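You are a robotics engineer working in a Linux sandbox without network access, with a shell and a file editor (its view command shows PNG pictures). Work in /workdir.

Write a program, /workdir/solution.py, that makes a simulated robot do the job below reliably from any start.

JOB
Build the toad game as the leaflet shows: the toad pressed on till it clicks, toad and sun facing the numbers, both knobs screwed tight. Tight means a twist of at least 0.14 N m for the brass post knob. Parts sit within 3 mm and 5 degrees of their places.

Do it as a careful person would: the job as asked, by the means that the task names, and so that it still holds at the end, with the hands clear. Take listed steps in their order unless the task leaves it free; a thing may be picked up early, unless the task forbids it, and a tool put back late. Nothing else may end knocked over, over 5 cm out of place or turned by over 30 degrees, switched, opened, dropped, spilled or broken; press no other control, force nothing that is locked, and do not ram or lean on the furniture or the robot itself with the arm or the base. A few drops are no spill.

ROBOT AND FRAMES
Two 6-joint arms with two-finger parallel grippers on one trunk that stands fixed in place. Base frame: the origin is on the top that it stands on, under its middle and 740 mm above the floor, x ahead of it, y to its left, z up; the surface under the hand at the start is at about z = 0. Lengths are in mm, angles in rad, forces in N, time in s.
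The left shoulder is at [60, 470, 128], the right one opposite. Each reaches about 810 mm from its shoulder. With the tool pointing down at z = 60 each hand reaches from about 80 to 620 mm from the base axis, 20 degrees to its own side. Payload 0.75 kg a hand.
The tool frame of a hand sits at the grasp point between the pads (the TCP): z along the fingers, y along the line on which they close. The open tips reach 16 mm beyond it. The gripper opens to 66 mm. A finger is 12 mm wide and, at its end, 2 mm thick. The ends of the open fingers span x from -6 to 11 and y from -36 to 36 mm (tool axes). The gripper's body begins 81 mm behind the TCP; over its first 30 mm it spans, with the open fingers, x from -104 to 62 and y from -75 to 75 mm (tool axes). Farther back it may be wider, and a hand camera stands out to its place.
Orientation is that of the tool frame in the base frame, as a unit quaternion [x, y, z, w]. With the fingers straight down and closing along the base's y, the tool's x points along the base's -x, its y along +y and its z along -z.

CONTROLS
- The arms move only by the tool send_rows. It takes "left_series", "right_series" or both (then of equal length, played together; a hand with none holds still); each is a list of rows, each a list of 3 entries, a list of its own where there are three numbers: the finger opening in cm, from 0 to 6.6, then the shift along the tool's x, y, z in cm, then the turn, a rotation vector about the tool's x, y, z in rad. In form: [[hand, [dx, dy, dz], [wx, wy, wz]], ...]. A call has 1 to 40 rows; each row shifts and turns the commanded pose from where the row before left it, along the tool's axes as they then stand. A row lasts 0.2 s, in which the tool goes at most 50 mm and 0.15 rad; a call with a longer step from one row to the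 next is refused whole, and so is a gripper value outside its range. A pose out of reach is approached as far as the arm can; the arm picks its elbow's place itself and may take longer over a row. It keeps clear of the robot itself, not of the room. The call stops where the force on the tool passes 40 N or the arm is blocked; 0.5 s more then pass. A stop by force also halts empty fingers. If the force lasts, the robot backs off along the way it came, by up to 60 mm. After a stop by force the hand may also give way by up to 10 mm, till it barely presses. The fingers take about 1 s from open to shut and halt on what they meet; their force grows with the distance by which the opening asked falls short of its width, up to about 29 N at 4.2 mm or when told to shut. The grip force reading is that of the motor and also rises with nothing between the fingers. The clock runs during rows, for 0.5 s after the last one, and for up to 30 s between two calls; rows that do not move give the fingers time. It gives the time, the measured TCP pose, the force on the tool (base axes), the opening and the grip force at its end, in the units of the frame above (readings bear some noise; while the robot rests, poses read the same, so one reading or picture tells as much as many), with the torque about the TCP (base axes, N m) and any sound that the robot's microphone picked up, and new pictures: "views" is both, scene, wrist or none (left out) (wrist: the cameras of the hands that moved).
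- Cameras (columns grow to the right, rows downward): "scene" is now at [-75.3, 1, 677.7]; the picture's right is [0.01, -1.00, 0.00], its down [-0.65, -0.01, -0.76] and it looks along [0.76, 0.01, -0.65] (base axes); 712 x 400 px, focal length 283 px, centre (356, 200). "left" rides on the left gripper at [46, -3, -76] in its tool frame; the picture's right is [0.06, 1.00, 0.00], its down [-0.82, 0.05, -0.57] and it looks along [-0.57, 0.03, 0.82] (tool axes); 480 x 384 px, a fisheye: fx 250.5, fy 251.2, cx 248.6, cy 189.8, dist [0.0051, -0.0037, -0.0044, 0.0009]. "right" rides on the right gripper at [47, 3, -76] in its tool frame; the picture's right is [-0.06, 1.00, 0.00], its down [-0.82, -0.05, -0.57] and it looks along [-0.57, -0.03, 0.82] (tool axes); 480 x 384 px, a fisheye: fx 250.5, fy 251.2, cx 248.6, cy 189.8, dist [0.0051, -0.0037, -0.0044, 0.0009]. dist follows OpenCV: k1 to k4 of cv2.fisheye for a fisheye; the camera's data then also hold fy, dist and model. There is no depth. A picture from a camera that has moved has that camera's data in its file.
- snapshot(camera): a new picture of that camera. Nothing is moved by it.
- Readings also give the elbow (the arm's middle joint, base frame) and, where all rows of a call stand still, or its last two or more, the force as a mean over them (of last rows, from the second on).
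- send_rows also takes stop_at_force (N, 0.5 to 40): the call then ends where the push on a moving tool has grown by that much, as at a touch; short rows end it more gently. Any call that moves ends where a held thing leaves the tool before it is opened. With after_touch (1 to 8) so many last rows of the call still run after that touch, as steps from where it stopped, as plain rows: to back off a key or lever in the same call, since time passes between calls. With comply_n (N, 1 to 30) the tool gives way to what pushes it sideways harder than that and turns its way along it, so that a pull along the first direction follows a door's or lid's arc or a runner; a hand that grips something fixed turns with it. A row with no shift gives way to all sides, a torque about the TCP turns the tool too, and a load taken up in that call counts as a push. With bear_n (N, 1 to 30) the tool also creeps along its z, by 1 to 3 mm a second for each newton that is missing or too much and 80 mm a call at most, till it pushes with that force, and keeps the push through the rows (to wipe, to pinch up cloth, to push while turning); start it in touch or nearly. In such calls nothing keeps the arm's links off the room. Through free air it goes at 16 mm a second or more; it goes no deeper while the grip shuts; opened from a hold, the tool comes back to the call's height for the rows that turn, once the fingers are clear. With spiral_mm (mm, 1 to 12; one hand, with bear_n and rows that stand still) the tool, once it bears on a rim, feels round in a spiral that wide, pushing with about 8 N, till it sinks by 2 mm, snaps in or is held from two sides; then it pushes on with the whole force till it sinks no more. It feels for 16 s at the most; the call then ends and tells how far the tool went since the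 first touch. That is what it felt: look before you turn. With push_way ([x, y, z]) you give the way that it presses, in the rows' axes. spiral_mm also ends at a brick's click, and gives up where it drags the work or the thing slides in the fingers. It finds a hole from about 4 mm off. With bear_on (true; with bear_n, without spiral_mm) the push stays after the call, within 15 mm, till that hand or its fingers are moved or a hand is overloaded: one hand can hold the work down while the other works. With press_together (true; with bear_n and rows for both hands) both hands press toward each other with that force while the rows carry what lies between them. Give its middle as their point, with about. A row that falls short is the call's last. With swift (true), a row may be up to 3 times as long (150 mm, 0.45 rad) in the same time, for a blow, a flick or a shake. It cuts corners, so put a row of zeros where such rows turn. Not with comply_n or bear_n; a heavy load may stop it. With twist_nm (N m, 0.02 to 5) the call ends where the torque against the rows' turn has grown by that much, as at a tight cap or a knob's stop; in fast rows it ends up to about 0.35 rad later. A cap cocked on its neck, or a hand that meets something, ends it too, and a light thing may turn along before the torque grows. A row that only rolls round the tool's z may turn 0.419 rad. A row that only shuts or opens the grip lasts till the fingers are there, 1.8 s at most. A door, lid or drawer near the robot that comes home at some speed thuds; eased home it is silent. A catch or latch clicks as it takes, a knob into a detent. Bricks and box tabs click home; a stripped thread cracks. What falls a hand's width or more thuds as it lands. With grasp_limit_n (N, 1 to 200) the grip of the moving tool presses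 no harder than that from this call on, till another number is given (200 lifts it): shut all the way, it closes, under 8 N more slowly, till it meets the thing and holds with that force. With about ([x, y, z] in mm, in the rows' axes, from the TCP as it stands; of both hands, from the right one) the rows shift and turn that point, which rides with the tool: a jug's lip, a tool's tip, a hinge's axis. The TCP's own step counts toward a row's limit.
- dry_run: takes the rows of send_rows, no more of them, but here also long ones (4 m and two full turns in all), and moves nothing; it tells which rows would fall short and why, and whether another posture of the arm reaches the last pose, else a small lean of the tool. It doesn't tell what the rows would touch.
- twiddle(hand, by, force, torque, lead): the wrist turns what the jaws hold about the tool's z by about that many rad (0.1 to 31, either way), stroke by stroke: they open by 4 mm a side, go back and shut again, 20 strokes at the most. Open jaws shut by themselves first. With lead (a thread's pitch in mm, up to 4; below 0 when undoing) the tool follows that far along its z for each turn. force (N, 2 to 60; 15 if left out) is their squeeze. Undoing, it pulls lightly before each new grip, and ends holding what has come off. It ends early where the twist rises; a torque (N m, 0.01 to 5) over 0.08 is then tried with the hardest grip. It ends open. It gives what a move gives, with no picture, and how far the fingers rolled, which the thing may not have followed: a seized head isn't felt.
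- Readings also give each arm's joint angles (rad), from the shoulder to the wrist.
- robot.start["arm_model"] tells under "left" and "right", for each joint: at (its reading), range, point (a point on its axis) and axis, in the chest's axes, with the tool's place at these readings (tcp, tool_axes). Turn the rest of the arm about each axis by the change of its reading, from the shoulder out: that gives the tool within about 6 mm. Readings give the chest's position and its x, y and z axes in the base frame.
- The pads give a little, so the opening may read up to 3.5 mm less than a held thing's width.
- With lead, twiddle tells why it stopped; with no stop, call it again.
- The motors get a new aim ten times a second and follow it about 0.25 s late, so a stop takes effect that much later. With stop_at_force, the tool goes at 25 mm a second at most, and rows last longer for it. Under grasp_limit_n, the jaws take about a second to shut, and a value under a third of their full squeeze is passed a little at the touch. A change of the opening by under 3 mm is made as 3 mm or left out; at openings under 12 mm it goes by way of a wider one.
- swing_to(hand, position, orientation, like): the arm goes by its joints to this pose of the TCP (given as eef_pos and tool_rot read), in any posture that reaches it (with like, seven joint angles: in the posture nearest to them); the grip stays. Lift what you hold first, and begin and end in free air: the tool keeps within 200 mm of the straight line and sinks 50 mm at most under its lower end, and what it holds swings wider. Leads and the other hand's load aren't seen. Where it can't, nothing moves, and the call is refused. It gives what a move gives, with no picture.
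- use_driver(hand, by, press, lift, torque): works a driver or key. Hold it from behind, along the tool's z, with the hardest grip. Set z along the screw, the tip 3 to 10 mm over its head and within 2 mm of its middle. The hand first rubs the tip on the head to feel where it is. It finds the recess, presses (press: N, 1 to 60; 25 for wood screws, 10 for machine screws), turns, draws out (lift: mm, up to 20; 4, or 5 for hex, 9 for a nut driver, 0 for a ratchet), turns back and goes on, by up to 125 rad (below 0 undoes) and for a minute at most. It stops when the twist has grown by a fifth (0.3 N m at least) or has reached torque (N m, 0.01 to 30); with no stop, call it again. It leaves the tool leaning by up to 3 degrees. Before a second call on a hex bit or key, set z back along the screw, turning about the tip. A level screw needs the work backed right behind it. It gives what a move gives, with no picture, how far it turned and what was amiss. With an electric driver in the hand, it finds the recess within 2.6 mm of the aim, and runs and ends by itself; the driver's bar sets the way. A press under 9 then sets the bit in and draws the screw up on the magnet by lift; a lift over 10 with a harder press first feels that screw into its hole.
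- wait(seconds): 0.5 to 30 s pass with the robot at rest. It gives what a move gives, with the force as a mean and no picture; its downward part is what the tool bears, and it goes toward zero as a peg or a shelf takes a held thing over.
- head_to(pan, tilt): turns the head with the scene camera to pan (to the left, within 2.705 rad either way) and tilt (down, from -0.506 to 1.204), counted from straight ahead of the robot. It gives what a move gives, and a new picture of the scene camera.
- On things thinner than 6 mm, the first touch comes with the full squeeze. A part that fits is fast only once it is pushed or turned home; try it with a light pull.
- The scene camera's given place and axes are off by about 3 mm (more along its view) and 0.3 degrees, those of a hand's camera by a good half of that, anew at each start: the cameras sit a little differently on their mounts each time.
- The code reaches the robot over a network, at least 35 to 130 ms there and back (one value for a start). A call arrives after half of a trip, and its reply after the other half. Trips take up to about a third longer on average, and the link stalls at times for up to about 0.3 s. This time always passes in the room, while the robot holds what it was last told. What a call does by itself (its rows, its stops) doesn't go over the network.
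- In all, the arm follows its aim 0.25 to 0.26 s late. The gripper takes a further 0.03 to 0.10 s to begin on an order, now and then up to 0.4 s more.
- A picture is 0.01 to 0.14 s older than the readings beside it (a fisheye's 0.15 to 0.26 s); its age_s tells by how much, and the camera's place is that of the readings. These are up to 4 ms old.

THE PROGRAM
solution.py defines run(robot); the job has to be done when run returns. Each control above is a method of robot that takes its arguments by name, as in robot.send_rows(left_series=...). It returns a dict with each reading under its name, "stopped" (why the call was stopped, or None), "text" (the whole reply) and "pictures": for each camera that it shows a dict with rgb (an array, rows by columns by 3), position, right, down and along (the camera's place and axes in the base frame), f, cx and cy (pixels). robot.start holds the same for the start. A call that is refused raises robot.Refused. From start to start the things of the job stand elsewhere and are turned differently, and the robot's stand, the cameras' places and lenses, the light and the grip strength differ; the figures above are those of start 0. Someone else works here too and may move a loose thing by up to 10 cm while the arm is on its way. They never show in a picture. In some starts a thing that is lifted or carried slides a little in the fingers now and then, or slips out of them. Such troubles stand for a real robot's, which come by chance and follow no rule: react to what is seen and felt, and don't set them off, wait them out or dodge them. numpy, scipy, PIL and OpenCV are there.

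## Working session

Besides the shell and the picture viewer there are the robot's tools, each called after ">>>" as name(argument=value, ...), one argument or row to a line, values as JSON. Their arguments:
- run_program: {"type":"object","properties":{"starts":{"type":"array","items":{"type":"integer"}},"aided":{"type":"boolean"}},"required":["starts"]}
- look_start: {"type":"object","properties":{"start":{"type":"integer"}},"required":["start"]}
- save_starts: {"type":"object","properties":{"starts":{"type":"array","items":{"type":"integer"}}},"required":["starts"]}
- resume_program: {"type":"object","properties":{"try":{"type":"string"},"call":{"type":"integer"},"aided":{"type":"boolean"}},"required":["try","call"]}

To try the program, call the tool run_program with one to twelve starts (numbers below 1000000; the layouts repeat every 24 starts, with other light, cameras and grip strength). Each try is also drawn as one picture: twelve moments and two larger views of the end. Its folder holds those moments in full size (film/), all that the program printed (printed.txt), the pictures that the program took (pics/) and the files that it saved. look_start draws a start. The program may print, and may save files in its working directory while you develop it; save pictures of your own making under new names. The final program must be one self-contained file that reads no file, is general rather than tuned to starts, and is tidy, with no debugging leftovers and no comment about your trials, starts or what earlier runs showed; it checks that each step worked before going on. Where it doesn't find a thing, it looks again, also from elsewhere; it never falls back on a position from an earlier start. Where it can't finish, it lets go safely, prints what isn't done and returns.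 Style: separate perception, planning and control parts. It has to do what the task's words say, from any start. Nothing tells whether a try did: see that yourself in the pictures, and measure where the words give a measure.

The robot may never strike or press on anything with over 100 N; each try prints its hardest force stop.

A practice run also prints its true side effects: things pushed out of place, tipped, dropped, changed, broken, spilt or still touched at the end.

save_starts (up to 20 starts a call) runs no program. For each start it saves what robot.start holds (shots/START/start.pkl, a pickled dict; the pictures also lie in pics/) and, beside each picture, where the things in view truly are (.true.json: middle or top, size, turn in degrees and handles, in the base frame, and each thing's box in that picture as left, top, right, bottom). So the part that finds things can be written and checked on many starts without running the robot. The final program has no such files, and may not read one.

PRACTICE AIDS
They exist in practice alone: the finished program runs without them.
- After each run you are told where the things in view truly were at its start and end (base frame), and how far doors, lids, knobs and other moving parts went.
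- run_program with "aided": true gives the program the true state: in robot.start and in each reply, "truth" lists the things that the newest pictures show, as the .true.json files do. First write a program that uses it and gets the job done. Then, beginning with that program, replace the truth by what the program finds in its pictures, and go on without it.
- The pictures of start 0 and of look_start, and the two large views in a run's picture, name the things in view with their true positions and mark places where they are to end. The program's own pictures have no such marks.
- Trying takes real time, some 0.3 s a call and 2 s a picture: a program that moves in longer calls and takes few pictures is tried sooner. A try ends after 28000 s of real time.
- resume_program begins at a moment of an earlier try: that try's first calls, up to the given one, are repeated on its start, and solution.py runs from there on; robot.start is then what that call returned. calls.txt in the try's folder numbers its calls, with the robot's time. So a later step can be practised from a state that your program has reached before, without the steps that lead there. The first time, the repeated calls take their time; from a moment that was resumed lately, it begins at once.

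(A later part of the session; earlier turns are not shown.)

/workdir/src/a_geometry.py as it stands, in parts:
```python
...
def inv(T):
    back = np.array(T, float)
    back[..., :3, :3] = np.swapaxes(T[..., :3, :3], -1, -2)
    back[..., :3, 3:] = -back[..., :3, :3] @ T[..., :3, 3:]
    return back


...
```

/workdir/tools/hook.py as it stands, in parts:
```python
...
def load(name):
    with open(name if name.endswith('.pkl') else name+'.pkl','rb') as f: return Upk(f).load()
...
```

```bash
cd /workdir; cat src/d_scene.py src/b_models.py
```

```text
# How far a fit may move a thing: mm along and degrees about its own axes.
FLAT = ((30, 30, 0.02), (0.01, 0.01, 15))
SETTLED = ((2.5, 2.5, 0.02), (0.01, 0.01, 1.5))
SEATED = ((0.5, 0.5, 0.15), (0.15, 0.15, 0.25))
THREADED = ((0.15, 0.15, 1.5), 0.02)
RESTING, LEANING, FAST = (4.0, 5.0), (2.5, 2.0), (0.02, 0.02)
FURNITURE = ("cabinet", "board tray", "deck tray")
SMALL = ("toad", "wheel", "bridge", "knob")
# Ranges of x and y: the table, and where each small thing is looked for first.
TABLE = np.array([(120.0, 760.0), (-600.0, 600.0)])
HAUNTS = {"bridge": ((500, 740), (130, 520)), **dict.fromkeys(("toad", "wheel", "knob"), ((420, 720), (-550, -110)))}


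@functools.cache
def lies_of(kind, fallen):
    """The poses in which a thing may lie on a spot: upright, or in any way."""
    shape = SHAPES[kind]
    stances = turns(EX, 15, -90, 90) if kind in RACKS else np.eye(4) if kind == "deck" else shape.stances()
    stances = stances if fallen or kind == "bridge" else np.eye(4)
    yaws = np.eye(4) if kind == "knob" and not fallen else turns(EZ, 10 if kind in SMALL else 5)
    return combos(slide(EZ, (0, DECK_REST_Z - TRAY_Z) if kind == "deck" else 0), shape.laid(combos(yaws, stances)))


class Grip:
    """What carries a held thing: the pads of a hand, between which it may slide and turn a little."""
    PLAY = ((2.5, 0.5, 2.5), (1.2, 4.0, 1.2))

    def __init__(self, arm):
        self.arm, self.link, self.width = arm, Link(shift(*PAD)), arm.opening

    def renew(self):
        """From now on the thing may sit otherwise in the fingers than earlier views show it."""
        self.link = Link(self.link.T)

    @property
    def chain(self):
        return self.arm.chain + [self.link]

    @property
    def free(self):
        return {self.link: self.PLAY, **self.arm.free}


class Thing:
    """A thing of the job; its link leads from what carries it: the base, another thing or a grip."""

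    def __init__(self, kind, T=np.eye(4), carrier=None):
        self.kind, self.shape = kind, SHAPES[kind]
        self.link, self.carrier, self.looseness = Link(T), carrier, SETTLED

    @property
    def chain(self):
        return ([] if self.carrier is None else self.carrier.chain) + [self.link]

    @property
    def T(self):
        return chain_pose(self.chain)

    @property
    def middle(self):
        return apply(self.T, self.shape.centre)

    @property
    def free(self):
        return {self.link: self.looseness, **({} if self.carrier is None else self.carrier.free)}

    @property
    def held(self):
        return isinstance(self.carrier, Grip)

    @property
    def in_hand(self):
        """The pose of a held thing in the tool's frame."""
        return self.carrier.link.T @ self.link.T

    def as_now(self):
        """The thing as a picture shows it: if it is held, a twin that stays behind when the arm moves on."""
        if not self.held:
            return self
        twin = copy.copy(self)
        twin.carrier = copy.copy(self.carrier)
        twin.carrier.arm = copy.copy(self.carrier.arm)
        return twin

    def put(self, T):
        self.link.set(inv(chain_pose(self.chain[:-1])) @ T)

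    def pass_to(self, carrier, looseness):
        T, self.carrier, self.looseness = self.T, carrier, looseness
        self.put(T)

    def pin(self, spot):
        """Takes the thing as built in on a spot."""
        self.carrier, self.looseness = spot.base, SEATED
        self.put(spot.T)
        self.link.pinned = True


class Spot:
    """A pose for a thing, which goes along with the thing that it is on."""

    def __init__(self, base, T):
        self.base, self.place = base, T if base is None else inv(base.T) @ T

    @property
    def T(self):
        return self.place if self.base is None else self.base.T @ self.place

    def tool(self, thing, height, aside=np.zeros(3)):
        """The tool's pose that has a held thing at a height over this pose."""
        return self.T @ shift(*aside + height * EZ) @ inv(thing.in_hand)

    def misses(self, thing):
        """Where a thing's marks are, counted from where they should be."""
        marks = thing.shape.marks
        return min((apply(inv(self.T) @ thing.T @ S, marks) - marks for S in thing.shape.symmetries), key=norm)

    def seats(self, thing):
        """Whether a thing sits here; a knob does so as soon as it stands on its stud."""
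        return bool(np.all(np.abs(self.misses(thing)) < ((6, 6, 12) if thing.kind == "knob" else (3.5, 3.5, 3))))


def grid_poses(xs, ys, step):
    return combos(slide(EX, span(*xs, step)), slide(EY, span(*ys, step)))


class Scene:
    """What is known of the things on the table."""

    def __init__(self):
        self.things = []

    def all(self, *kinds):
        return [thing for thing in self.things if thing.kind in kinds]

    def one(self, kind):
        return self.all(kind)[0]

    def forget(self, thing):
        """Takes a thing as lost; its pose stays that at which it was last."""
        thing.pass_to(None, RESTING)
        self.things = [other for other in self.things if other is not thing]

    def balance(self, view):
        """Takes the colour of the bare table as the picture's white, if enough of it shows."""
        points = grid_poses((100, 690), (-560, 560), 16)[:, :3, 3] + 0.5 * EZ
        colours = lookup(view.picture.rgb, view.pixels(points[view.in_sight(points)])).astype(float) + 2
        red, blue = np.log(colours[:, 0] / colours[:, 1]), np.log(colours[:, 2] / colours[:, 1])
        colours = colours[(np.abs(red - 0.11) < 0.14) & (np.abs(blue + 0.22) < 0.14) & (colours[:, 1] > 80)]
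        if len(colours) >= 25:
            view.picture.white = np.median(colours / colours[:, 1:2], axis=0) * np.percentile(colours[:, 1], 60)

    @staticmethod
    def evidence(views, thing):
        """How well the views bear out a thing's pose: the shares of its edges and of its colours."""
        matches = [EdgeMatch(view, thing) for view in views]
        for match in matches:
            match.seek(2)
        shares, areas = np.transpose([view.colour_share(thing) for view in views])
        plain = thing.kind in ("leaflet", "board tray", "deck tray")
        return support(matches), 1.0 if plain else shares @ areas / (areas.sum() + 5)

    def locate(self, thing, views, poses, looseness=FLAT, keep=4):
        """Puts a thing at the best of many poses (base frame), fitted to the views; returns the evidence for it."""
        for view in views:
            view.items = view.others(thing) + [thing.as_now()]
        trials = []
        for T in best_poses(views, thing, poses, keep):
            thing.put(T)
            fit([(view, thing) for view in views], {thing.link: looseness}, COARSE_FIT[1:])
            thing.link.accept(looseness)
            trials.append((self.evidence(views, thing), thing.link.home))
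        evidence, T = max(trials, key=lambda trial: trial[0][0] + 0.6 * trial[0][1])
        thing.link.set(T)
        return evidence

    def find_in_hand(self, thing, views):
        """Finds a thing that may have slid or turned in the fingers: a little, by much, or also out of their plane."""
        start, trials = thing.link.T, []
        for mm, deg, step, twist in ((12, 30, 3, 0), (30, 90, 3, 0), (9, 30, 6, 42))[:2 + (thing.kind in SMALL)]:
            spins = turns(EZ, 7 * deg / 30, -deg, deg) if thing.kind == "toad" and not twist else np.eye(4)
            slides = combos(slide(EX, span(-mm, mm, 3)), slide(EZ, span(-mm, mm, 3)), turns(EY, step, -deg, deg),
                            turns(EX, 7, -twist, twist), turns(EZ, 14, -twist, twist))
            edges, _ = self.locate(thing, views, combos(chain_pose(thing.carrier.chain), slides, start, spins), (1.5, 2.0))
            trials.append((edges, thing.link.T))
            if edges > 0.55:
                break
        thing.link.set(max(trials, key=lambda trial: trial[0])[1])

    def find_near(self, thing, view):
        """Finds a large thing again that may have been moved: a little, or else by much; returns whether it was found."""
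        start = thing.T
        for mm, deg, step in ((30, 15, 6), (130, 70, 8)):
            if self.locate(thing, [view], combos(start, grid_poses((-mm, mm), (-mm, mm), step), turns(EZ, step / 2, -deg, deg)))[0] > 0.55:
                return True
        thing.put(start)
        return False

    def ground(self, points):
        """The height of the flat surface that lies on top at each point, and the thing that it belongs to."""
        heights, owners = np.zeros(len(points)), np.full(len(points), None)
        for thing in self.all(*FURNITURE, "deck"):
            local, slab = apply(inv(thing.T), points), thing.shape.solids[0].corners
            top = thing.T[2, 3] + slab[:, 2].max()
            over = np.all(np.abs(local[:, :2]) < slab[:, :2].max(0), axis=1) & (heights < top) & (not thing.held)
            heights[over], owners[over] = top, thing
        return heights, owners

    def spots(self, xs, ys, step, without=()):
        """Points of the ground within a rectangle on which nothing known stands."""
        points = grid_poses(xs, ys, step)[:, :3, 3]
        points[:, 2] = self.ground(points)[0]
        for thing in self.things:
            if thing not in without:
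                points = points[thing.shape.depth(apply(inv(thing.T), points + 9 * EZ)) > 2]
        return points

    def perches(self, thing):
        """Poses off the ground in which a lost thing may be: about where it was last, or in or on its places."""
        step, centre = next(step for step in STEPS if step.kind == thing.kind), thing.shape.centre
        seeds = np.vstack([thing.T[None], combos(self.one(step.base).T, step.places, slide(EZ, span(0, step.lips[0], 4)))])
        return combos(grid_poses((-12, 12), (-12, 12), 6), seeds, shift(*centre), turns(EX, 8, -24, 24), turns(EY, 6, -18, 18),
                      turns(EZ, 6, -12, 12), shift(*-centre))

    def search(self, thing, views, spots, fallen):
        """Looks for a thing at many spots, in each way that it may lie; if it is found, it joins the scene."""
        colour = collections.Counter(thing.shape.skin_colour).most_common(1)[0][0]
        middles, hints, last = spots + min(thing.shape.centre[2], 12) * EZ, np.zeros(len(spots)), thing.T
        for view in views:
            near = cv2.dilate(view.picture.colour_map(colour), np.ones((25, 25) if thing.kind == "bridge" else (7, 7), np.uint8))
            hints += lookup(near, view.pixels(middles)) * view.in_sight(middles)
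        lies = lies_of(thing.kind, fallen)
        spots = spots[np.argsort(-hints)[:min(np.sum(hints > 0.4), 600000 // len(lies))]]
        trials = []
        for poses in [combos([pose(position=spot) for spot in spots], lies)][:len(spots)] + ([self.perches(thing)] if fallen else []):
            edges, colours = self.locate(thing, views, poses, RESTING, keep=10)
            trials += [(edges + 0.6 * colours, thing.T)] if edges > 0.62 and colours > 0.45 else []
        thing.put(max(trials, key=lambda trial: trial[0])[1] if trials else last)
        if trials:
            self.set_down(thing)
            self.things.append(thing)
        for view in views:
            view.items = view.others(thing) + ([thing] if trials else [])
        return bool(trials)

    def set_down(self, thing):
        """Lets a thing rest on what lies under it: quite flat, if it nearly is."""
        heights, owners = self.ground(thing.middle[None])
        level = tilt_of(thing.T) < 3 * DEG and abs(thing.T[2, 3] - heights[0]) < 2.5
        if level:
            thing.put(flat(*thing.T[:2, 3], yaw_of(thing.T), heights[0]))
        thing.pass_to(owners[0], SETTLED if level else LEANING)

    def find_large_things(self, view):
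        """Finds the cabinet, the deck, the trays and the leaflet in a view of the whole table."""
        def find(kind, *factors):
            thing = Thing(kind)
            edges, colours = self.locate(thing, [view], combos(*factors), keep=6)
            if edges < 0.55 or colours < 0.35:
                raise Trouble(f"the {kind} was not found")
            self.things.append(thing)
            return thing

        self.things = []
        find("cabinet", grid_poses((380, 640), (-160, 160), 9), turns(EZ, 5))
        deck = find("deck", grid_poses((360, 600), (-450, -150), 8), turns(EZ, 5), shift(z=DECK_REST_Z))
        tray = find("deck tray", deck.T, grid_poses((-12, 12), (-68, -32), 4), turns(EZ, 2, -6, 6), shift(z=-DECK_REST_Z))
        deck.pass_to(tray, SETTLED)
        find("leaflet", grid_poses((130, 260), (-220, 220), 7), turns(EZ, 3, 60, 120))
        tray = find("full board tray", grid_poses((420, 600), (180, 440), 7), turns(EZ, 4, 40, 140))
        tray.kind, tray.shape = "board tray", SHAPES["board tray"]
        boards = [Thing(kind, shift(0, y, TRAY_Z), tray) for kind, ys in RACKS.items() for y in ys]
        self.things += boards
        view.items += boards

    @staticmethod
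    def orient(view, landmark, link, reach_deg):
        """Turns a link of the view's camera, which may be off by some degrees, till a landmark fits."""
        camera, start, trials = view.T, link.T, []
        pan, roll = span(-reach_deg, reach_deg, 0.6) * DEG, span(-reach_deg, reach_deg, 1.5) * DEG
        poses = combos(camera, turn(EX, pan), turn(EY, pan), turn(EZ, roll), inv(camera) @ landmark.T)
        before = chain_pose(view.chain[:view.chain.index(link)])
        for T in best_poses([view], landmark, poses, keep=4, blur=2.2):
            link.T = inv(before) @ landmark.T @ inv(T) @ before @ start
            trials.append((support(fit([(view, landmark)], {link: (15, reach_deg)}, COARSE_FIT)), link.T))
            link.T = start
        quality, link.T = max(trials, key=lambda trial: trial[0])
        return quality

    def sightings(self, views, reach=520):
        """The pairs of a view and a thing that lies near enough before its camera."""
        pairs = []
        for view in views:
            for thing in (item for item in view.items if isinstance(item, Thing) and item.kind != "leaflet"):
                local = apply(inv(view.T), thing.middle)
                near = view.picture.lens is None or norm(local) < min(reach, 12 * thing.shape.radius)
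                if near and local[2] > -thing.shape.radius:
                    pairs.append((view, thing))
        return pairs

    def refine(self, views, spreads=FINE_FIT, loose=()):
        """Fits the cameras and the things in sight to the views; `loose` frees more links, or frees them more."""
        sightings, free = self.sightings(views), {}
        for owner in [*views, *(thing for _, thing in sightings)]:
            free.update(owner.free)
        matches = fit(sightings, {**free, **dict(loose)}, spreads)
        for _, thing in sightings:
            for link, looseness in thing.free.items():
                link.accept(looseness)
        return matches
# =============================================================================
# MODELS: each thing stands on z = 0 of its own frame; the game's front is -y
# =============================================================================
SIGNS = (1, -1)
HALF_TURN = turn(EZ, math.pi)
FLOOR_Z, LEDGE_Z, WALL_Z, POST_Z, STUD_Z = 10.0, 58.0, 66.0, 106.0, 117.0
TRAY_Z, RIM_Z, DECK_REST_Z, WHEEL_HUB_Z = 5.0, 12.0, 23.0, 10.8
POSTS = [np.array([122.0 * a, 98.0 * b]) for a in SIGNS for b in SIGNS]
RACKS = {"sun board": (122,), "side board": (76, 30), "divider": (-16, -62)}


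def cabinet_shape():
    def wood(xs, ys, zs, side=1):
        return box(np.multiply(xs, side), ys, zs, "wood")

    solids = [wood((-100, 100), (-78, 78), (0, FLOOR_Z)), wood((-134, 134), (86.2, 110), (0, WALL_Z)),
              wood((-110.2, 110.2), (78, 86.2), (0, LEDGE_Z)), wood((-110.2, 110.2), (-110, -78), (0, 30)),
              wood((-110.2, 110.2), (-110, -86.2), (LEDGE_Z, WALL_Z))]
    upper = (WALL_Z, POST_Z)
    for side in SIGNS:
        solids += [wood(*ranges, side) for ranges in (
            ((110.2, 134), (-110, 86.2), (0, WALL_Z)), ((100, 110.2), (-86.2, 78), (0, LEDGE_Z)),
            ((110.2, 118.5), (86.2, 95.6), upper), ((125.5, 134), (86.2, 94), upper),
            ((117, 134), (94, 110), upper), ((110.2, 117), (102.6, 110), upper),
            ((110.2, 118.5), (-94, -86.2), upper), ((125.5, 134), (-94, -86.2), upper), ((110.2, 134), (-110, -94), upper))]
        for rib in ((26, 30.6), (39.6, 44)):
            solids += [wood(rib, (68.4, 78), (FLOOR_Z, 50), side), wood(rib, (-78, -68.4), (FLOOR_Z, 30), side)]
        solids.append(lathe([(2.8, POST_Z), (2.8, STUD_Z - 1.5), (1.8, STUD_Z - 0.5)], "brass", shift(124.6 * side, 101), sides=12))
    return Shape(solids, 2.5)


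def deck_shape():
    peg = [(a * half, 30 + b * half, z) for a in SIGNS for b in SIGNS for half, z in ((7, 8), (7, 18.2), (5.7, 19.8))]
    solids = [box((-109, 109), (-85, 85), (0, 8), "green"), Solid(peg, "brass")]
    for side in SIGNS:
        solids += [lathe([(2.9, 8), (2.9, 15.8), (1.9, 17)], "brass", shift(x * side, -45), sides=12) for x in (44, 96)]
        xs = (21.5 * side, 25.5 * side)
        solids.append(box(xs, (-54, -36), (8, 23.2), "brass"))
        prong = ((3.1, 23.2), (9, 23.2), (9, 33.8), (5.9, 33.8), (3.1, 28.5))
        solids += [Solid([(x, y * half - 45, z) for x in xs for y, z in prong], "brass") for half in SIGNS]
    holes = [(70 * a, 45 * b, 15.8, 0, 8) for a in SIGNS for b in SIGNS] + [(0, -45, 17.7, 0, 8)]
    return Shape(solids, 2.0, holes)


def board_shape(length, height, colour, dome=None, prints=()):
    solids = [box((-length / 2, length / 2), (-3, 3), (0, height), colour), *prints]
    for angles in np.linspace(0, math.pi / 2, 13)[np.add.outer((0, 4, 8), range(5))] if dome else ():
        outline = [(side * dome[0] * math.cos(a), height + dome[1] * math.sin(a)) for a in angles for side in SIGNS]
        solids.append(prism(outline, (-3, 3), colour))
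    return Shape(solids, 2.0, symmetries=() if prints else [HALF_TURN])


def toad_shape():
    def lump(radii, centre, pitch_deg=0, colour="brass"):
        return ellipsoid(radii, colour, shift(*centre) @ turn(EX, pitch_deg * DEG))

    solids = [lathe([(22.6, 0), (22.6, 15.7)], "brass", sides=32), lump((17.4, 21.6, 13.6), (0, 3.1, 28.9), -34),
              lump((15.6, 12.7, 5.8), (0, -15, 47.2), -29), lump((14.4, 9.1, 4.8), (0, -19.8, 33.9), 19),
              lump((12, 8.9, 4.9), (0, -17, 41.4), colour="dark")]
    for side in SIGNS:
        solids += [lump((5.9, 12.2, 6.4), (16.9 * side, 7, 19.9)), lump((4.5, 4.5, 10.4), (11.7 * side, -12.8, 22)),
                   lump((4.3, 3.9, 4.2), (9.7 * side, -10.7, 52.2))]
    return Shape(solids, 2.0)


def wheel_shape():
    hub = shift(z=WHEEL_HUB_Z)
    solids = [lathe([(2.2, -31), (2.2, 31)], "chrome", hub @ turn(EY, math.pi / 2), sides=12)]
    solids += [box((-18.9, 18.9), (-13.9, 13.9), (-1.4, 1.4), "yellow", place=hub @ turn(EX, side * math.pi / 4)) for side in SIGNS]
    rolls = combos(hub, turns(EX, 90), inv(hub), turns(EZ, 180))
    return Shape(solids, 1.5, symmetries=rolls[1:], marks=[(24 * side, 0, WHEEL_HUB_Z) for side in SIGNS])


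def bridge_shape():
    solids = [lathe([(7.35, 0), (7.35, 12.8)], "chrome", shift(26 * side), sides=16) for side in SIGNS]
    angles = np.linspace(0, math.pi, 17)
    for a, b in zip(angles, angles[1:]):
        outline = [((27.6 + k) * math.cos(t), 12.1 + (22.9 + k) * math.sin(t)) for t in (a, b) for k in (-1.6, 1.6)]
        solids.append(prism(outline, (-5.9, 5.9), "chrome"))
    return Shape(solids, 1.5, symmetries=[HALF_TURN])


def knob_shape():
    dome = [(12.6 * math.cos(a), 12.1 + 6.6 * math.sin(a)) for a in np.linspace(0, 1.35, 5)]
    solids = [lathe([(12.9, 2.5), (12.9, 12.1)], "brass"), lathe(dome, "brass"), lathe([(9.4, 0), (9.4, 2.5)], "brass")]
    return Shape(solids, 1.5, symmetries=turns(EZ, 15)[1:], marks=[(0, 0, 0), (0, 0, 9)])


def tray_shape(extras):
    def outline(inset):
        return [(a * 116 + (14 - inset) * math.cos(t), b * 136 + (14 - inset) * math.sin(t))
                for k, (a, b) in enumerate(((1, 1), (-1, 1), (-1, -1), (1, -1))) for t in (k + np.linspace(0, 1, 3)) * math.pi / 2]

    outer, inner = outline(0), outline(3)
    solids = [Solid([(x, y, z) for x, y in inner for z in (0, TRAY_Z)], "grey", edges=False)]
    for k in range(len(outer)):
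        solids.append(Solid([(*rim[j], z) for rim in (outer, inner) for j in (k - 1, k) for z in (0, RIM_Z)], "grey"))
    return Shape(solids + extras, 4.0)


def leaflet_shape():
    panel = shift(0, -92, 2) @ turn(EX, -29.6 * DEG)
    solids = [box((-210, 210), (-96, 96), (0, 1.5), "paper"), box((-210, 210), (-1, 1), (0, 302), "paper", place=panel)]
    for side in SIGNS:
        strut = [(126 * side + t, y, z) for t in SIGNS for y, z in ((-88, 1.5), (84, 1.5), (28, 208))]
        solids.append(Solid(apply(inv(panel), strut), "paper", panel))
    return Shape(solids, 6.0)


def finger_solids(opening):
    """Both fingers in the tool frame."""
    def inner(z):
        return 0.1 * (14 - z)

    sections = ((14, (1, 11.3), 1.3), (-15, (-9, 17.6), 9), (-40, (-17.8, 22.6), 14.5), (-57, (-23, 22.6), 16))
    blade = [(x, inner(z) + t, z) for z, xs, thickness in sections for x in xs for t in (0, thickness)]
    lobe = [(20.5 + x, inner(z - 52) + t, z - 52) for x, z in ring(9.3, 12) for t in (0, 16.5)]
    root = [(x, y, z) for x in (-16, 21.4) for z in (-80, -58) for y in (inner(z), 25)]
    return [Solid(np.add(corners, (0, opening / 2, 0)) * (1, side, 1), "dark", edges=corners is blade)
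            for corners in (blade, lobe, root) for side in SIGNS]


@functools.cache
def hand_shape(opening):
    body = [((-22, 28), (-72, 72), (-112, -80)), ((-30, 24), (-30, 30), (-225, -112)), ((-104, -30), (-23, 23), (-148, -104))]
    return Shape(finger_solids(opening) + [box(*ranges, "dark", edges=False) for ranges in body], 3.0)


SUN = lathe([(18.5, 3), (18.5, 3.05)], "yellow", shift(z=57.5) @ turn(EX, math.pi / 2))
LUGS = [box((54 * a, 66 * a), (y + 3.6 * b, y + 9.6 * b), (TRAY_Z, 19), "pale")
        for ys in RACKS.values() for y in ys for a in SIGNS for b in SIGNS]
BARS = [box((30 * side, 40 * side), (-25, 125), (TRAY_Z, DECK_REST_Z), "pale") for side in SIGNS]
SHAPES = {
    "cabinet": cabinet_shape(), "deck": deck_shape(), "toad": toad_shape(), "wheel": wheel_shape(),
    "bridge": bridge_shape(), "knob": knob_shape(), "leaflet": leaflet_shape(),
    "divider": board_shape(154, 46, "pale"), "side board": board_shape(186, 40, "red", (50, 14)),
    "sun board": board_shape(232, 40, "cream", (72, 66), [SUN]),
    "board tray": tray_shape(LUGS), "deck tray": tray_shape(BARS),
}
SHAPES["full board tray"] = tray_shape([Solid(solid.corners, solid.colour, shift(0, y, TRAY_Z)) for kind, ys in RACKS.items()
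                                        for y in ys for solid in SHAPES[kind].solids if solid is not SUN])

# The leaflet's steps in their order: the part, what it goes on, its places there, and the heights over them at which it may catch.
Step = collections.namedtuple("Step", "kind base places lips")
STEPS = [
    Step("divider", "cabinet", [flat(35 * side, 0, math.pi / 2, FLOOR_Z) for side in SIGNS], (48, 20)),
    Step("deck", "cabinet", [shift(z=LEDGE_Z)], (48, 8)),
    Step("toad", "deck", [shift(0, 30, 8)], (12,)),
    Step("wheel", "deck", [shift(0, -45, 14.8)], (19,)),
    Step("bridge", "deck", [shift(70 * side, -45, 8) for side in SIGNS], (9,)),
    Step("sun board", "cabinet", [shift(0, 99.1, WALL_Z)], (40,)),
    Step("side board", "cabinet", [flat(122 * side, 0, math.pi / 2, WALL_Z) for side in SIGNS], (40,)),
    Step("knob", "cabinet", [shift(124.6 * side, 101, POST_Z) for side in SIGNS], (12,)),
]

UPPER_ARM_SHAPE = Shape([box((-24, 24), (-24, 24), (0, 300), "dark", edges=False), box((-30, 90), (-42, 42), (265, 335), "dark", edges=False)], 30)
FOREARM_SHAPE = Shape([box((-half, half), (-half, half), zs, "dark", edges=False) for half, zs in ((38, (0, 80)), (24, (80, 190)), (38, (190, 330)))], 30)
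OPEN, PAD = 66.0, np.array([3.0, 0.0, 8.0])
UPPER_ARM, FOREARM, HAND = (60.0, 0.0, 300.0), 300.0, 199.7
JOINT_AXES = (EZ, EY, EY, EZ, EY, EZ)
JOINT_LOW = np.array([-2.9, -1.7, 0.6, -2.9, 0.2, -2.92])
JOINT_HIGH = np.array([2.9, 1.15, 2.95, 2.9, 2.1, 2.92])
JOINT_WEIGHT = np.array([550.0, 500.0, 400.0, 200.0, 220.0, 110.0])


class Linkage:
    """The kinematics of one arm; all methods take stacks of joint vectors or poses too."""

    def __init__(self, shoulder):
        self.shoulder = np.asarray(shoulder, float)
        mirror = -np.sign(shoulder[1])
        self.signs = np.array([mirror, 1, 1, mirror, 1, mirror])
        self.lengths = [pose(position=p) for p in (shoulder, 0 * EZ, UPPER_ARM, FOREARM * EZ, 0 * EZ, 0 * EZ)]

    def frames(self, q):
        T, frames = np.eye(4), []
        for k, axis in enumerate(JOINT_AXES):
            T = T @ self.lengths[k] @ turn(axis, self.signs[k] * q[..., k])
            frames.append(T)
        return frames + [T @ shift(z=HAND)]

    def tool(self, q):
        return self.frames(q)[-1]

    @staticmethod
    def outreach(q):
        """How far the wrist stands out from the shoulder's upright axis."""
        return UPPER_ARM[0] * np.cos(q[..., 1]) + UPPER_ARM[2] * np.sin(q[..., 1]) + FOREARM * np.sin(q[..., 1] + q[..., 2])

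    def joints(self, T, limited=True):
        """The elbow-up joint angles for tool poses; nan where there are none."""
        R = T[..., :3, :3]
        wrist = T[..., :3, 3] - HAND * R[..., 2] - self.shoulder
        upper, knee = norm(UPPER_ARM), math.atan2(UPPER_ARM[0], UPPER_ARM[2])
        cosine = (np.sum(wrist ** 2, axis=-1) - upper ** 2 - FOREARM ** 2) / (2 * upper * FOREARM)
        bend = np.arccos(np.clip(cosine, -1, 1))
        heading = np.arctan2(wrist[..., 1], wrist[..., 0])
        lean = (np.arctan2(np.hypot(wrist[..., 0], wrist[..., 1]), wrist[..., 2])
                - np.arctan2(FOREARM * np.sin(bend), upper + FOREARM * np.cos(bend)))
        M = (turn(EY, -lean - bend) @ turn(EZ, -heading))[..., :3, :3] @ R
        q = self.signs * np.stack([heading, lean - knee, bend + knee, np.arctan2(M[..., 1, 2], M[..., 0, 2]),
                                   np.arccos(np.clip(M[..., 2, 2], -1, 1)), np.arctan2(M[..., 2, 1], -M[..., 2, 0])], axis=-1)
        if limited:
            q[np.any((q < JOINT_LOW) | (q > JOINT_HIGH), axis=-1)] = np.nan
        return q
```

```bash
cd /workdir; ls shots | head -3; python3 - <<'E'
import pickle,numpy as np
from scipy.spatial.transform import Rotation as R
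np.set_printoptions(precision=5,suppress=True)
for n in (0,1,2,3):
    s=pickle.load(open(f'shots/{n}/start.pkl','rb'))
    for side in('left','right'):
        p=s['pictures'][side]
        T=np.eye(4);T[:3,:3]=R.from_quat(s[side+'_tool_rot']).as_matrix();T[:3,3]=s[side+'_eef_pos']
        C=np.eye(4);C[:3,:3]=np.array([p['right'],p['down'],p['along']]).T;C[:3,3]=p['position']
        M=np.linalg.inv(T)@C
        print(n,side,s[side+'_tool_rot'],s[side+'_eef_pos'],p['position'],p['right'],M[:3,3],R.from_matrix(M[:3,:3]).as_rotvec())
print([k for k in s])
E
cat tools/hook.py
```

```text
0
1
10
0 left [0.002, 1.0, 0.006, -0.004] [331.0, 122.6, 272.3] [284.2 118.9 348.2] [-0.0569  0.9983  0.0122] [ 47.39249  -2.97961 -75.56331] [-0.49021 -0.46155  1.45841]
0 right [-0.004, 1.0, -0.005, -0.004] [318.3, -151.6, 236.9] [ 272.8 -147.8  313.1] [ 0.0503  0.9987 -0.0114] [ 46.07945   3.40597 -75.86971] [-0.46882 -0.49856  1.57266]
1 left [-0.002, 1.0, -0.008, -0.012] [354.9, 681.9, 227.3] [310.8 680.4 304.1] [-0.0652  0.9978 -0.0134] [ 45.93793  -2.53982 -75.68723] [-0.48978 -0.4592   1.45897]
1 right [-0.002, 1.0, -0.004, -0.004] [338.3, -244.9, 237.8] [ 292.3 -242.3  314.4] [ 0.0547  0.9985 -0.0083] [ 46.60185   2.17381 -76.24869] [-0.46785 -0.49598  1.57382]
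2 left [-0.003, 1.0, -0.008, -0.01] [341.1, 700.8, 257.6] [296.8 699.3 334.1] [-0.0625  0.998  -0.0152] [ 45.83251  -2.44614 -75.56711] [-0.48836 -0.46228  1.46293]
2 right [0.003, 1.0, 0.011, -0.011] [308.9, -734.2, 230.2] [ 262.4 -733.1  306.5] [0.0674 0.9976 0.0198] [ 48.17746   2.48268 -75.21914] [-0.46964 -0.50058  1.5752 ]
3 left [-0.003, 1.0, -0.009, -0.012] [337.4, 703.9, 227.4] [293.5 702.3 304.1] [-0.065   0.9978 -0.0166] [ 45.74033  -2.70165 -75.5856 ] [-0.48918 -0.46138  1.46063]
3 right [-0.002, 1.0, -0.005, -0.004] [316.8, -155.5, 236.9] [ 270.6 -152.5  313.1] [ 0.0558  0.9984 -0.0116] [ 46.79737   2.42572 -75.85514] [-0.46695 -0.49766  1.57442]
['stopped', 'text', 't', 'left_eef_pos', 'left_tool_rot', 'left_force', 'left_ft_torque', 'left_grip_width', 'left_grip_force', 'left_joint angles', 'left_elbow', 'right_eef_pos', 'right_tool_rot', 'right_force', 'right_ft_torque', 'right_grip_width', 'right_grip_force', 'right_joint angles', 'right_elbow', 'chest position', 'chest axes', 'head pan, tilt', 'pictures', 'arm_model']
# ---- development hooks
import builtins,pickle,time,sys,io,os,glob,json,traceback
np.set_printoptions(suppress=True,precision=2,linewidth=200)
G=globals(); DEV=dict(robot=None,calls=0,t=0.0,t0=time.time(),n=0,truth={},log=None)
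def log(*a):
    if DEV['log'] is None: DEV['log']=open('log.txt','a') if DEV['robot'] is not None else sys.stdout
    builtins.print('[%d %.0f %.0f]'%(DEV['calls'],DEV['t'],time.time()-DEV['t0']),*a,file=DEV['log'],flush=True)
class Pk(pickle.Pickler):
    def persistent_id(s,o):
        if isinstance(o,type) and G.get(o.__name__) is o and o.__module__==Scene.__module__: return ('g',o.__name__)
        if isinstance(o,Shape):
            for k,v in SHAPES.items():
                if v is o: return ('s',k)
            if o is UPPER_ARM_SHAPE: return ('g','UPPER_ARM_SHAPE')
            if o is FOREARM_SHAPE: return ('g','FOREARM_SHAPE')
            if len(o.solids)==9: return ('h',int(round(2*np.abs(o.solids[0].corners[:,1]).min())))
        if isinstance(o,Proxy): return ('r',)
class Upk(pickle.Unpickler):
    def persistent_load(s,p):
        return G[p[1]] if p[0]=='g' else SHAPES[p[1]] if p[0]=='s' else hand_shape(p[1]) if p[0]=='h' else DEV['robot']
def _pic_get(s): d=dict(s.__dict__); d['_maps']={}; d.pop('tone'); return d
def _pic_set(s,d): s.__dict__.update(d); s.tone=cv2.GaussianBlur(np.sqrt(s.rgb.astype(np.float32)/255+0.02),(0,0),0.6)
Picture.__getstate__=_pic_get; Picture.__setstate__=_pic_set
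def _view_get(s): d=dict(s.__dict__); d['blind']=(np.packbits(s.blind>0),s.blind.shape); return d
def _view_set(s,d): s.__dict__.update(d); s.blind=np.unpackbits(d['blind'][0])[:np.prod(d['blind'][1])].reshape(d['blind'][1])
View.__getstate__=_view_get; View.__setstate__=_view_set
def _arm_get(s): d=dict(s.__dict__); d['_blinds']={}; return d
Arm.__getstate__=_arm_get
def dump(name,o):
    with open(name+'.pkl','wb') as f: Pk(f).dump(o)
def load(name):
    with open(name if name.endswith('.pkl') else name+'.pkl','rb') as f: return Upk(f).load()
KN={'toad game cabinet':'cabinet','cream sun board':'sun board','red side board':'side board','pale divider':'divider','green deck':'deck','yellow paddle wheel':'wheel','chrome bridge':'bridge','brass toad':'toad','brass post knob':'knob','toad game leaflet':'leaflet'}
class Proxy:
    def __init__(s,r): s._r=r; s.start=r.start; s.Refused=r.Refused; DEV['robot']=s; s.last=r.start
    def __getattr__(s,name):
        f=getattr(s._r,name)
        def call(**k):
            DEV['calls']+=1
            r=f(**k); s.last=r
            if 't' in r: DEV['t']=r['t']
            if r.get('truth'): DEV['truth']=r['truth']
            if r.get('stopped') or name in('twiddle',) or any(w in r.get('text','').lower() for w in('heard',)): log('REPLY',name,r.get('stopped'),'|',[l for l in r['text'].split('\n') if not l.startswith(('left_','right_','chest','head','t:'))])
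            return r
        return call
def draw(view,s=2,gamma=0.75,roi=None,items=None,col=(0,255,255),blind=False):
    im=(255*(view.picture.rgb[:,:,::-1]/255.)**gamma).astype(np.uint8)
    if blind: im[view.blind>0,2]+=40
    im=cv2.resize(im,None,fx=s,fy=s,interpolation=cv2.INTER_CUBIC)
    for it in items if items is not None else [i for i in view.items if isinstance(i,Thing)]:
        idx,_=view.edges(it); u=np.round((view.pixels(apply(it.T,it.shape.point[idx]))+0.5)*s-0.5).astype(int)
        u=u[(u[:,0]>=0)&(u[:,1]>=0)&(u[:,0]<im.shape[1]-1)&(u[:,1]<im.shape[0]-1)]
        for dx in range(1+(s>3)):
            for dy in range(1+(s>3)): im[u[:,1]+dy,u[:,0]+dx]=col
    if roi is not None:
        x,y,w,h=[int(v) for v in roi]; o=np.zeros((h*s,w*s,3),np.uint8); x=max(x,0);y=max(y,0); c=im[y*s:(y+h)*s,x*s:(x+w)*s]; o[:c.shape[0],:c.shape[1]]=c; im=o
    return im
def montage(ims,cols,f='/workdir/view/a.png',labels=None):
    h=max(i.shape[0] for i in ims); w=max(i.shape[1] for i in ims); rows=(len(ims)+cols-1)//cols
    M=np.zeros((rows*h,cols*w,3),np.uint8)
    for k,i in enumerate(ims):
        M[k//cols*h:k//cols*h+i.shape[0],k%cols*w:k%cols*w+i.shape[1]]=i
        if labels: cv2.putText(M,str(labels[k]),(k%cols*w+4,k//cols*h+14),cv2.FONT_HERSHEY_SIMPLEX,0.5,(0,255,0),1)
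    cv2.imwrite(f,M)
def P(T): return '(%.1f %.1f %.1f | %.1f %.1f %.1f)'%(*T[:3,3],*Rotation.from_matrix(T[:3,:3]).as_euler('xyz',degrees=True))
def S(step): return '(%.2f %.2f %.2f | %.2f %.2f %.2f)'%(*step[:3],*(step[3:]/DEG))
def wrap_method(cls,name,after=None,before=None):
    f=cls.__dict__[name]; static=isinstance(f,staticmethod); f=f.__func__ if static else f
    def g(*a,**k):
        if before: before(*a,**k)
        r=f(*a,**k)
        if after: after(r,*a,**k)
        return r
    setattr(cls,name,staticmethod(g) if static else g)
def true_of(thing):
    c=[t for t in DEV['truth'].get('things',[]) if KN.get(t['name'],'tray') in thing.kind] if isinstance(DEV['truth'],dict) else [t for t in DEV['truth'] if KN.get(t['name'],'tray') in thing.kind]
    return min(c,key=lambda t:norm(np.subtract(t['centre'],thing.middle))) if c else None
def resume(robot,path):
    robot=Proxy(robot); J=load('/workdir/runs/'+path); DEV['calls']=int(path.split('/c')[-1]); DEV['t']=robot.start['t']
    if not isinstance(J,Job):
        J.station.__dict__.setdefault('sounds',''); J=Job(J.station,J.planner); J.parts=J.scene.all(*[s.kind for s in STEPS]); J.site=J.scene.one('cabinet').T
    DEV['J']=J
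    return J
def fresh(robot):
    st=Station(Proxy(robot),Scene()); DEV['J']=Job(st,Planner(st.scene,st.arms)); return DEV['J']
def truth():
    t=DEV['truth']; return t.get('things',[]) if isinstance(t,dict) else t
def TR(*kinds):
    for th in DEV['J'].scene.all(*kinds):
        t=true_of(th)
        if t: log('  true',th.kind,t['centre'],t['yaw'],t['tilt'],t['foot_top_z'],'believed',P(th.T),np.round(th.middle))
def mark(J): dump('c%d'%DEV['calls'],J); log('CHECKPOINT')
PICS=[]
def shot(v,label='',thing=None,size=None):
    im=draw(v,2,items=[i for i in v.items if isinstance(i,Thing) and i.kind!='leaflet']); cv2.putText(im,'%d %s'%(DEV['calls'],label),(4,16),0,0.55,(0,255,0),1); cv2.imwrite('v%03d.png'%DEV['calls'],im)
DEPTH={'divider':48,'deck':48,'toad':12,'wheel':10,'bridge':9,'sun board':40,'side board':40,'knob':12.5}

def MS(spot,th):
    d=spot.misses(th); return 'x %.1f..%.1f y %.1f..%.1f z %.1f..%.1f'%tuple(np.c_[d.min(0),d.max(0)].ravel())
def G2(g): return 'pad%s lean%.0f w%.0f'%(np.round(apply(g.pose,PAD)).astype(int),math.degrees(math.acos(np.clip(-g.pose[2,2],-1,1))),g.width)
CUR={}
def verbose():
    G['print']=lambda *a:(log('PRINT',*a),sys.stdout.write('[%d] '%DEV['calls']+' '.join(map(str,a))+'\n'))
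    wrap_method(Router,'route',lambda r,s,*a:log('ROUTE',s.thing.kind,r.hold.arm.side,r.way,'%.1f'%r.cost,G2(r.hold.grasp),P(r.target),r.taker and G2(r.taker.grasp)))
    wrap_method(Fitter,'insert',before=lambda s,th,spot,lips:CUR.update(spot=spot),after=lambda r,s,th,spot,lips:log('INSERTED',th.kind,MS(spot,th)))
    wrap_method(Fitter,'watch',before=lambda s,th,*a:CUR.update(pre=MS(CUR['spot'],th)),after=lambda r,s,th,*a:log('watch',CUR['pre'],'|',MS(CUR['spot'],th),np.round(s.scene.evidence(r[-2:],th),2)))
    wrap_method(Fitter,'observe',lambda r,s,th,spot,*a,**k:log('observed',len(r),MS(CUR['spot'],th),S(step_between(shift(*PAD),th.carrier.link.T)),np.round(s.scene.evidence(r,spot.base),2)))
    wrap_method(Fitter,'lower',lambda r,s,th,T,*a,**k:log('lowered',S(step_between(T,th.carrier.arm.T)),th.carrier.arm.force))
    wrap_method(Fitter,'check_sight',lambda r,s,th,views:(log('sight',th.kind,r,np.round(s.scene.evidence(views,th),2),P(th.T),MS(CUR['spot'],th) if CUR.get('seat') else ''),r or TR(th.kind)))
    wrap_method(Fitter,'check_seat',before=lambda *a:CUR.update(seat=1),after=lambda r,s,th,spot:(CUR.update(seat=0),TR(th.kind,'cabinet')))
    wrap_method(Scene,'find_in_hand',before=lambda s,th,v:CUR.update(ih=th.in_hand),after=lambda r,s,th,v:log('in hand',S(step_between(CUR['ih'],th.in_hand))))
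    wrap_method(Scene,'search',lambda r,s,th,views,*a:log('search',th.kind,r,P(th.T),np.round(s.evidence(views,th),2)))
    wrap_method(Scene,'find_near',lambda r,s,th,view:log('find_near',th.kind,r,P(th.T),np.round(s.evidence([view],th),2)))
    wrap_method(Planner,'next_pull',lambda r,s,goal:log('pull',len(r[0]),P(r[0][-1]),'goal',P(goal),'crowd %.0f'%s.crowding(r[0]).max(),[P(g) for g in r[1]]))
    wrap_method(Scout,'check_table',lambda r,s:log('table',[(t.kind,np.round(s.scene.evidence([VIEWS[-1][1]],t)[0],2).item()) for t in s.scene.all(*FURNITURE,'leaflet')]))
    wrap_method(Fastener,'stroke',lambda r,s,arm,k,spot,gently:(log('stroke',r,'%.1f'%spot.misses(k)[0,2],gently),TR('knob')))
    wrap_method(Fastener,'tighten',lambda r,s,arm:log('tighten',r,'%.2f'%arm.twist))
    wrap_method(Job,'survey',lambda r,s:TR(*SHAPES))
    wrap_method(Job,'persist',before=lambda s,action,*a:(log('=====',action.__name__,a and a[0].kind),action.__name__!='survey' and mark(s)))
    wrap_method(Station,'set_fingers',lambda r,s,arms,o:log('fingers',o,[a.opening for a in arms]) if o==0 else 0)
    def keep(r,s,*a): VIEWS.append((DEV['calls'],r)); flush(3)
    wrap_method(Station,'look',keep)
VIEWS=[]
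def flush(n=0):
    while len(VIEWS)>n:
        c,v=VIEWS.pop(0); dump('v%03d'%c,v); cv2.imwrite('v%03d.png'%c,LAST.pop(id(v)) if id(v) in LAST else v.picture.rgb[:,:,::-1])
LAST={}
def _rf(r,s,views,*a,**k):
    for c,v in VIEWS:
        if any(v is w for w in views):
            im=draw(v,2,items=[i for i in v.items if isinstance(i,Thing) and i.kind!='leaflet']); cv2.putText(im,str(c),(4,16),0,0.55,(0,255,0),1); LAST[id(v)]=im
wrap_method(Scene,'refine',_rf)
def guarded(f):
    def run(robot):
        try: f(robot)
        except Exception: log(traceback.format_exc()[-900:]); print('CRASH'); mark(DEV['J'])
        finally: flush()
    return run
def finish(J,skip=False):
    try:
        if not skip: J.build()
        else:
            for step in STEPS:
                if J.open_places[step.kind] and (step.kind!='toad' or not any(k.middle[1]>100 for k in J.scene.all('knob'))): J.take_step(step)
                while J.open_places[step.kind]: J.persist(J.build_in,step)
    except Trouble as e: print('Stopped',e)
    J.persist(J.clear_hands); print('open',{k:len(v) for k,v in J.open_places.items() if v},'calls',DEV['calls'],'t %.0f'%DEV['t'],'real %.0f'%(time.time()-DEV['t0']))
def pin_all(sc):
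    for st in STEPS[:7]:
        for t in sc.all(st.kind):
            if t.carrier is not None and getattr(t.carrier,'kind','')==st.base:
                b=sc.one(st.base); t.pin(Spot(b,b.T@min(st.places,key=lambda p:norm(p[:3,3]-t.link.T[:3,3]))))
```

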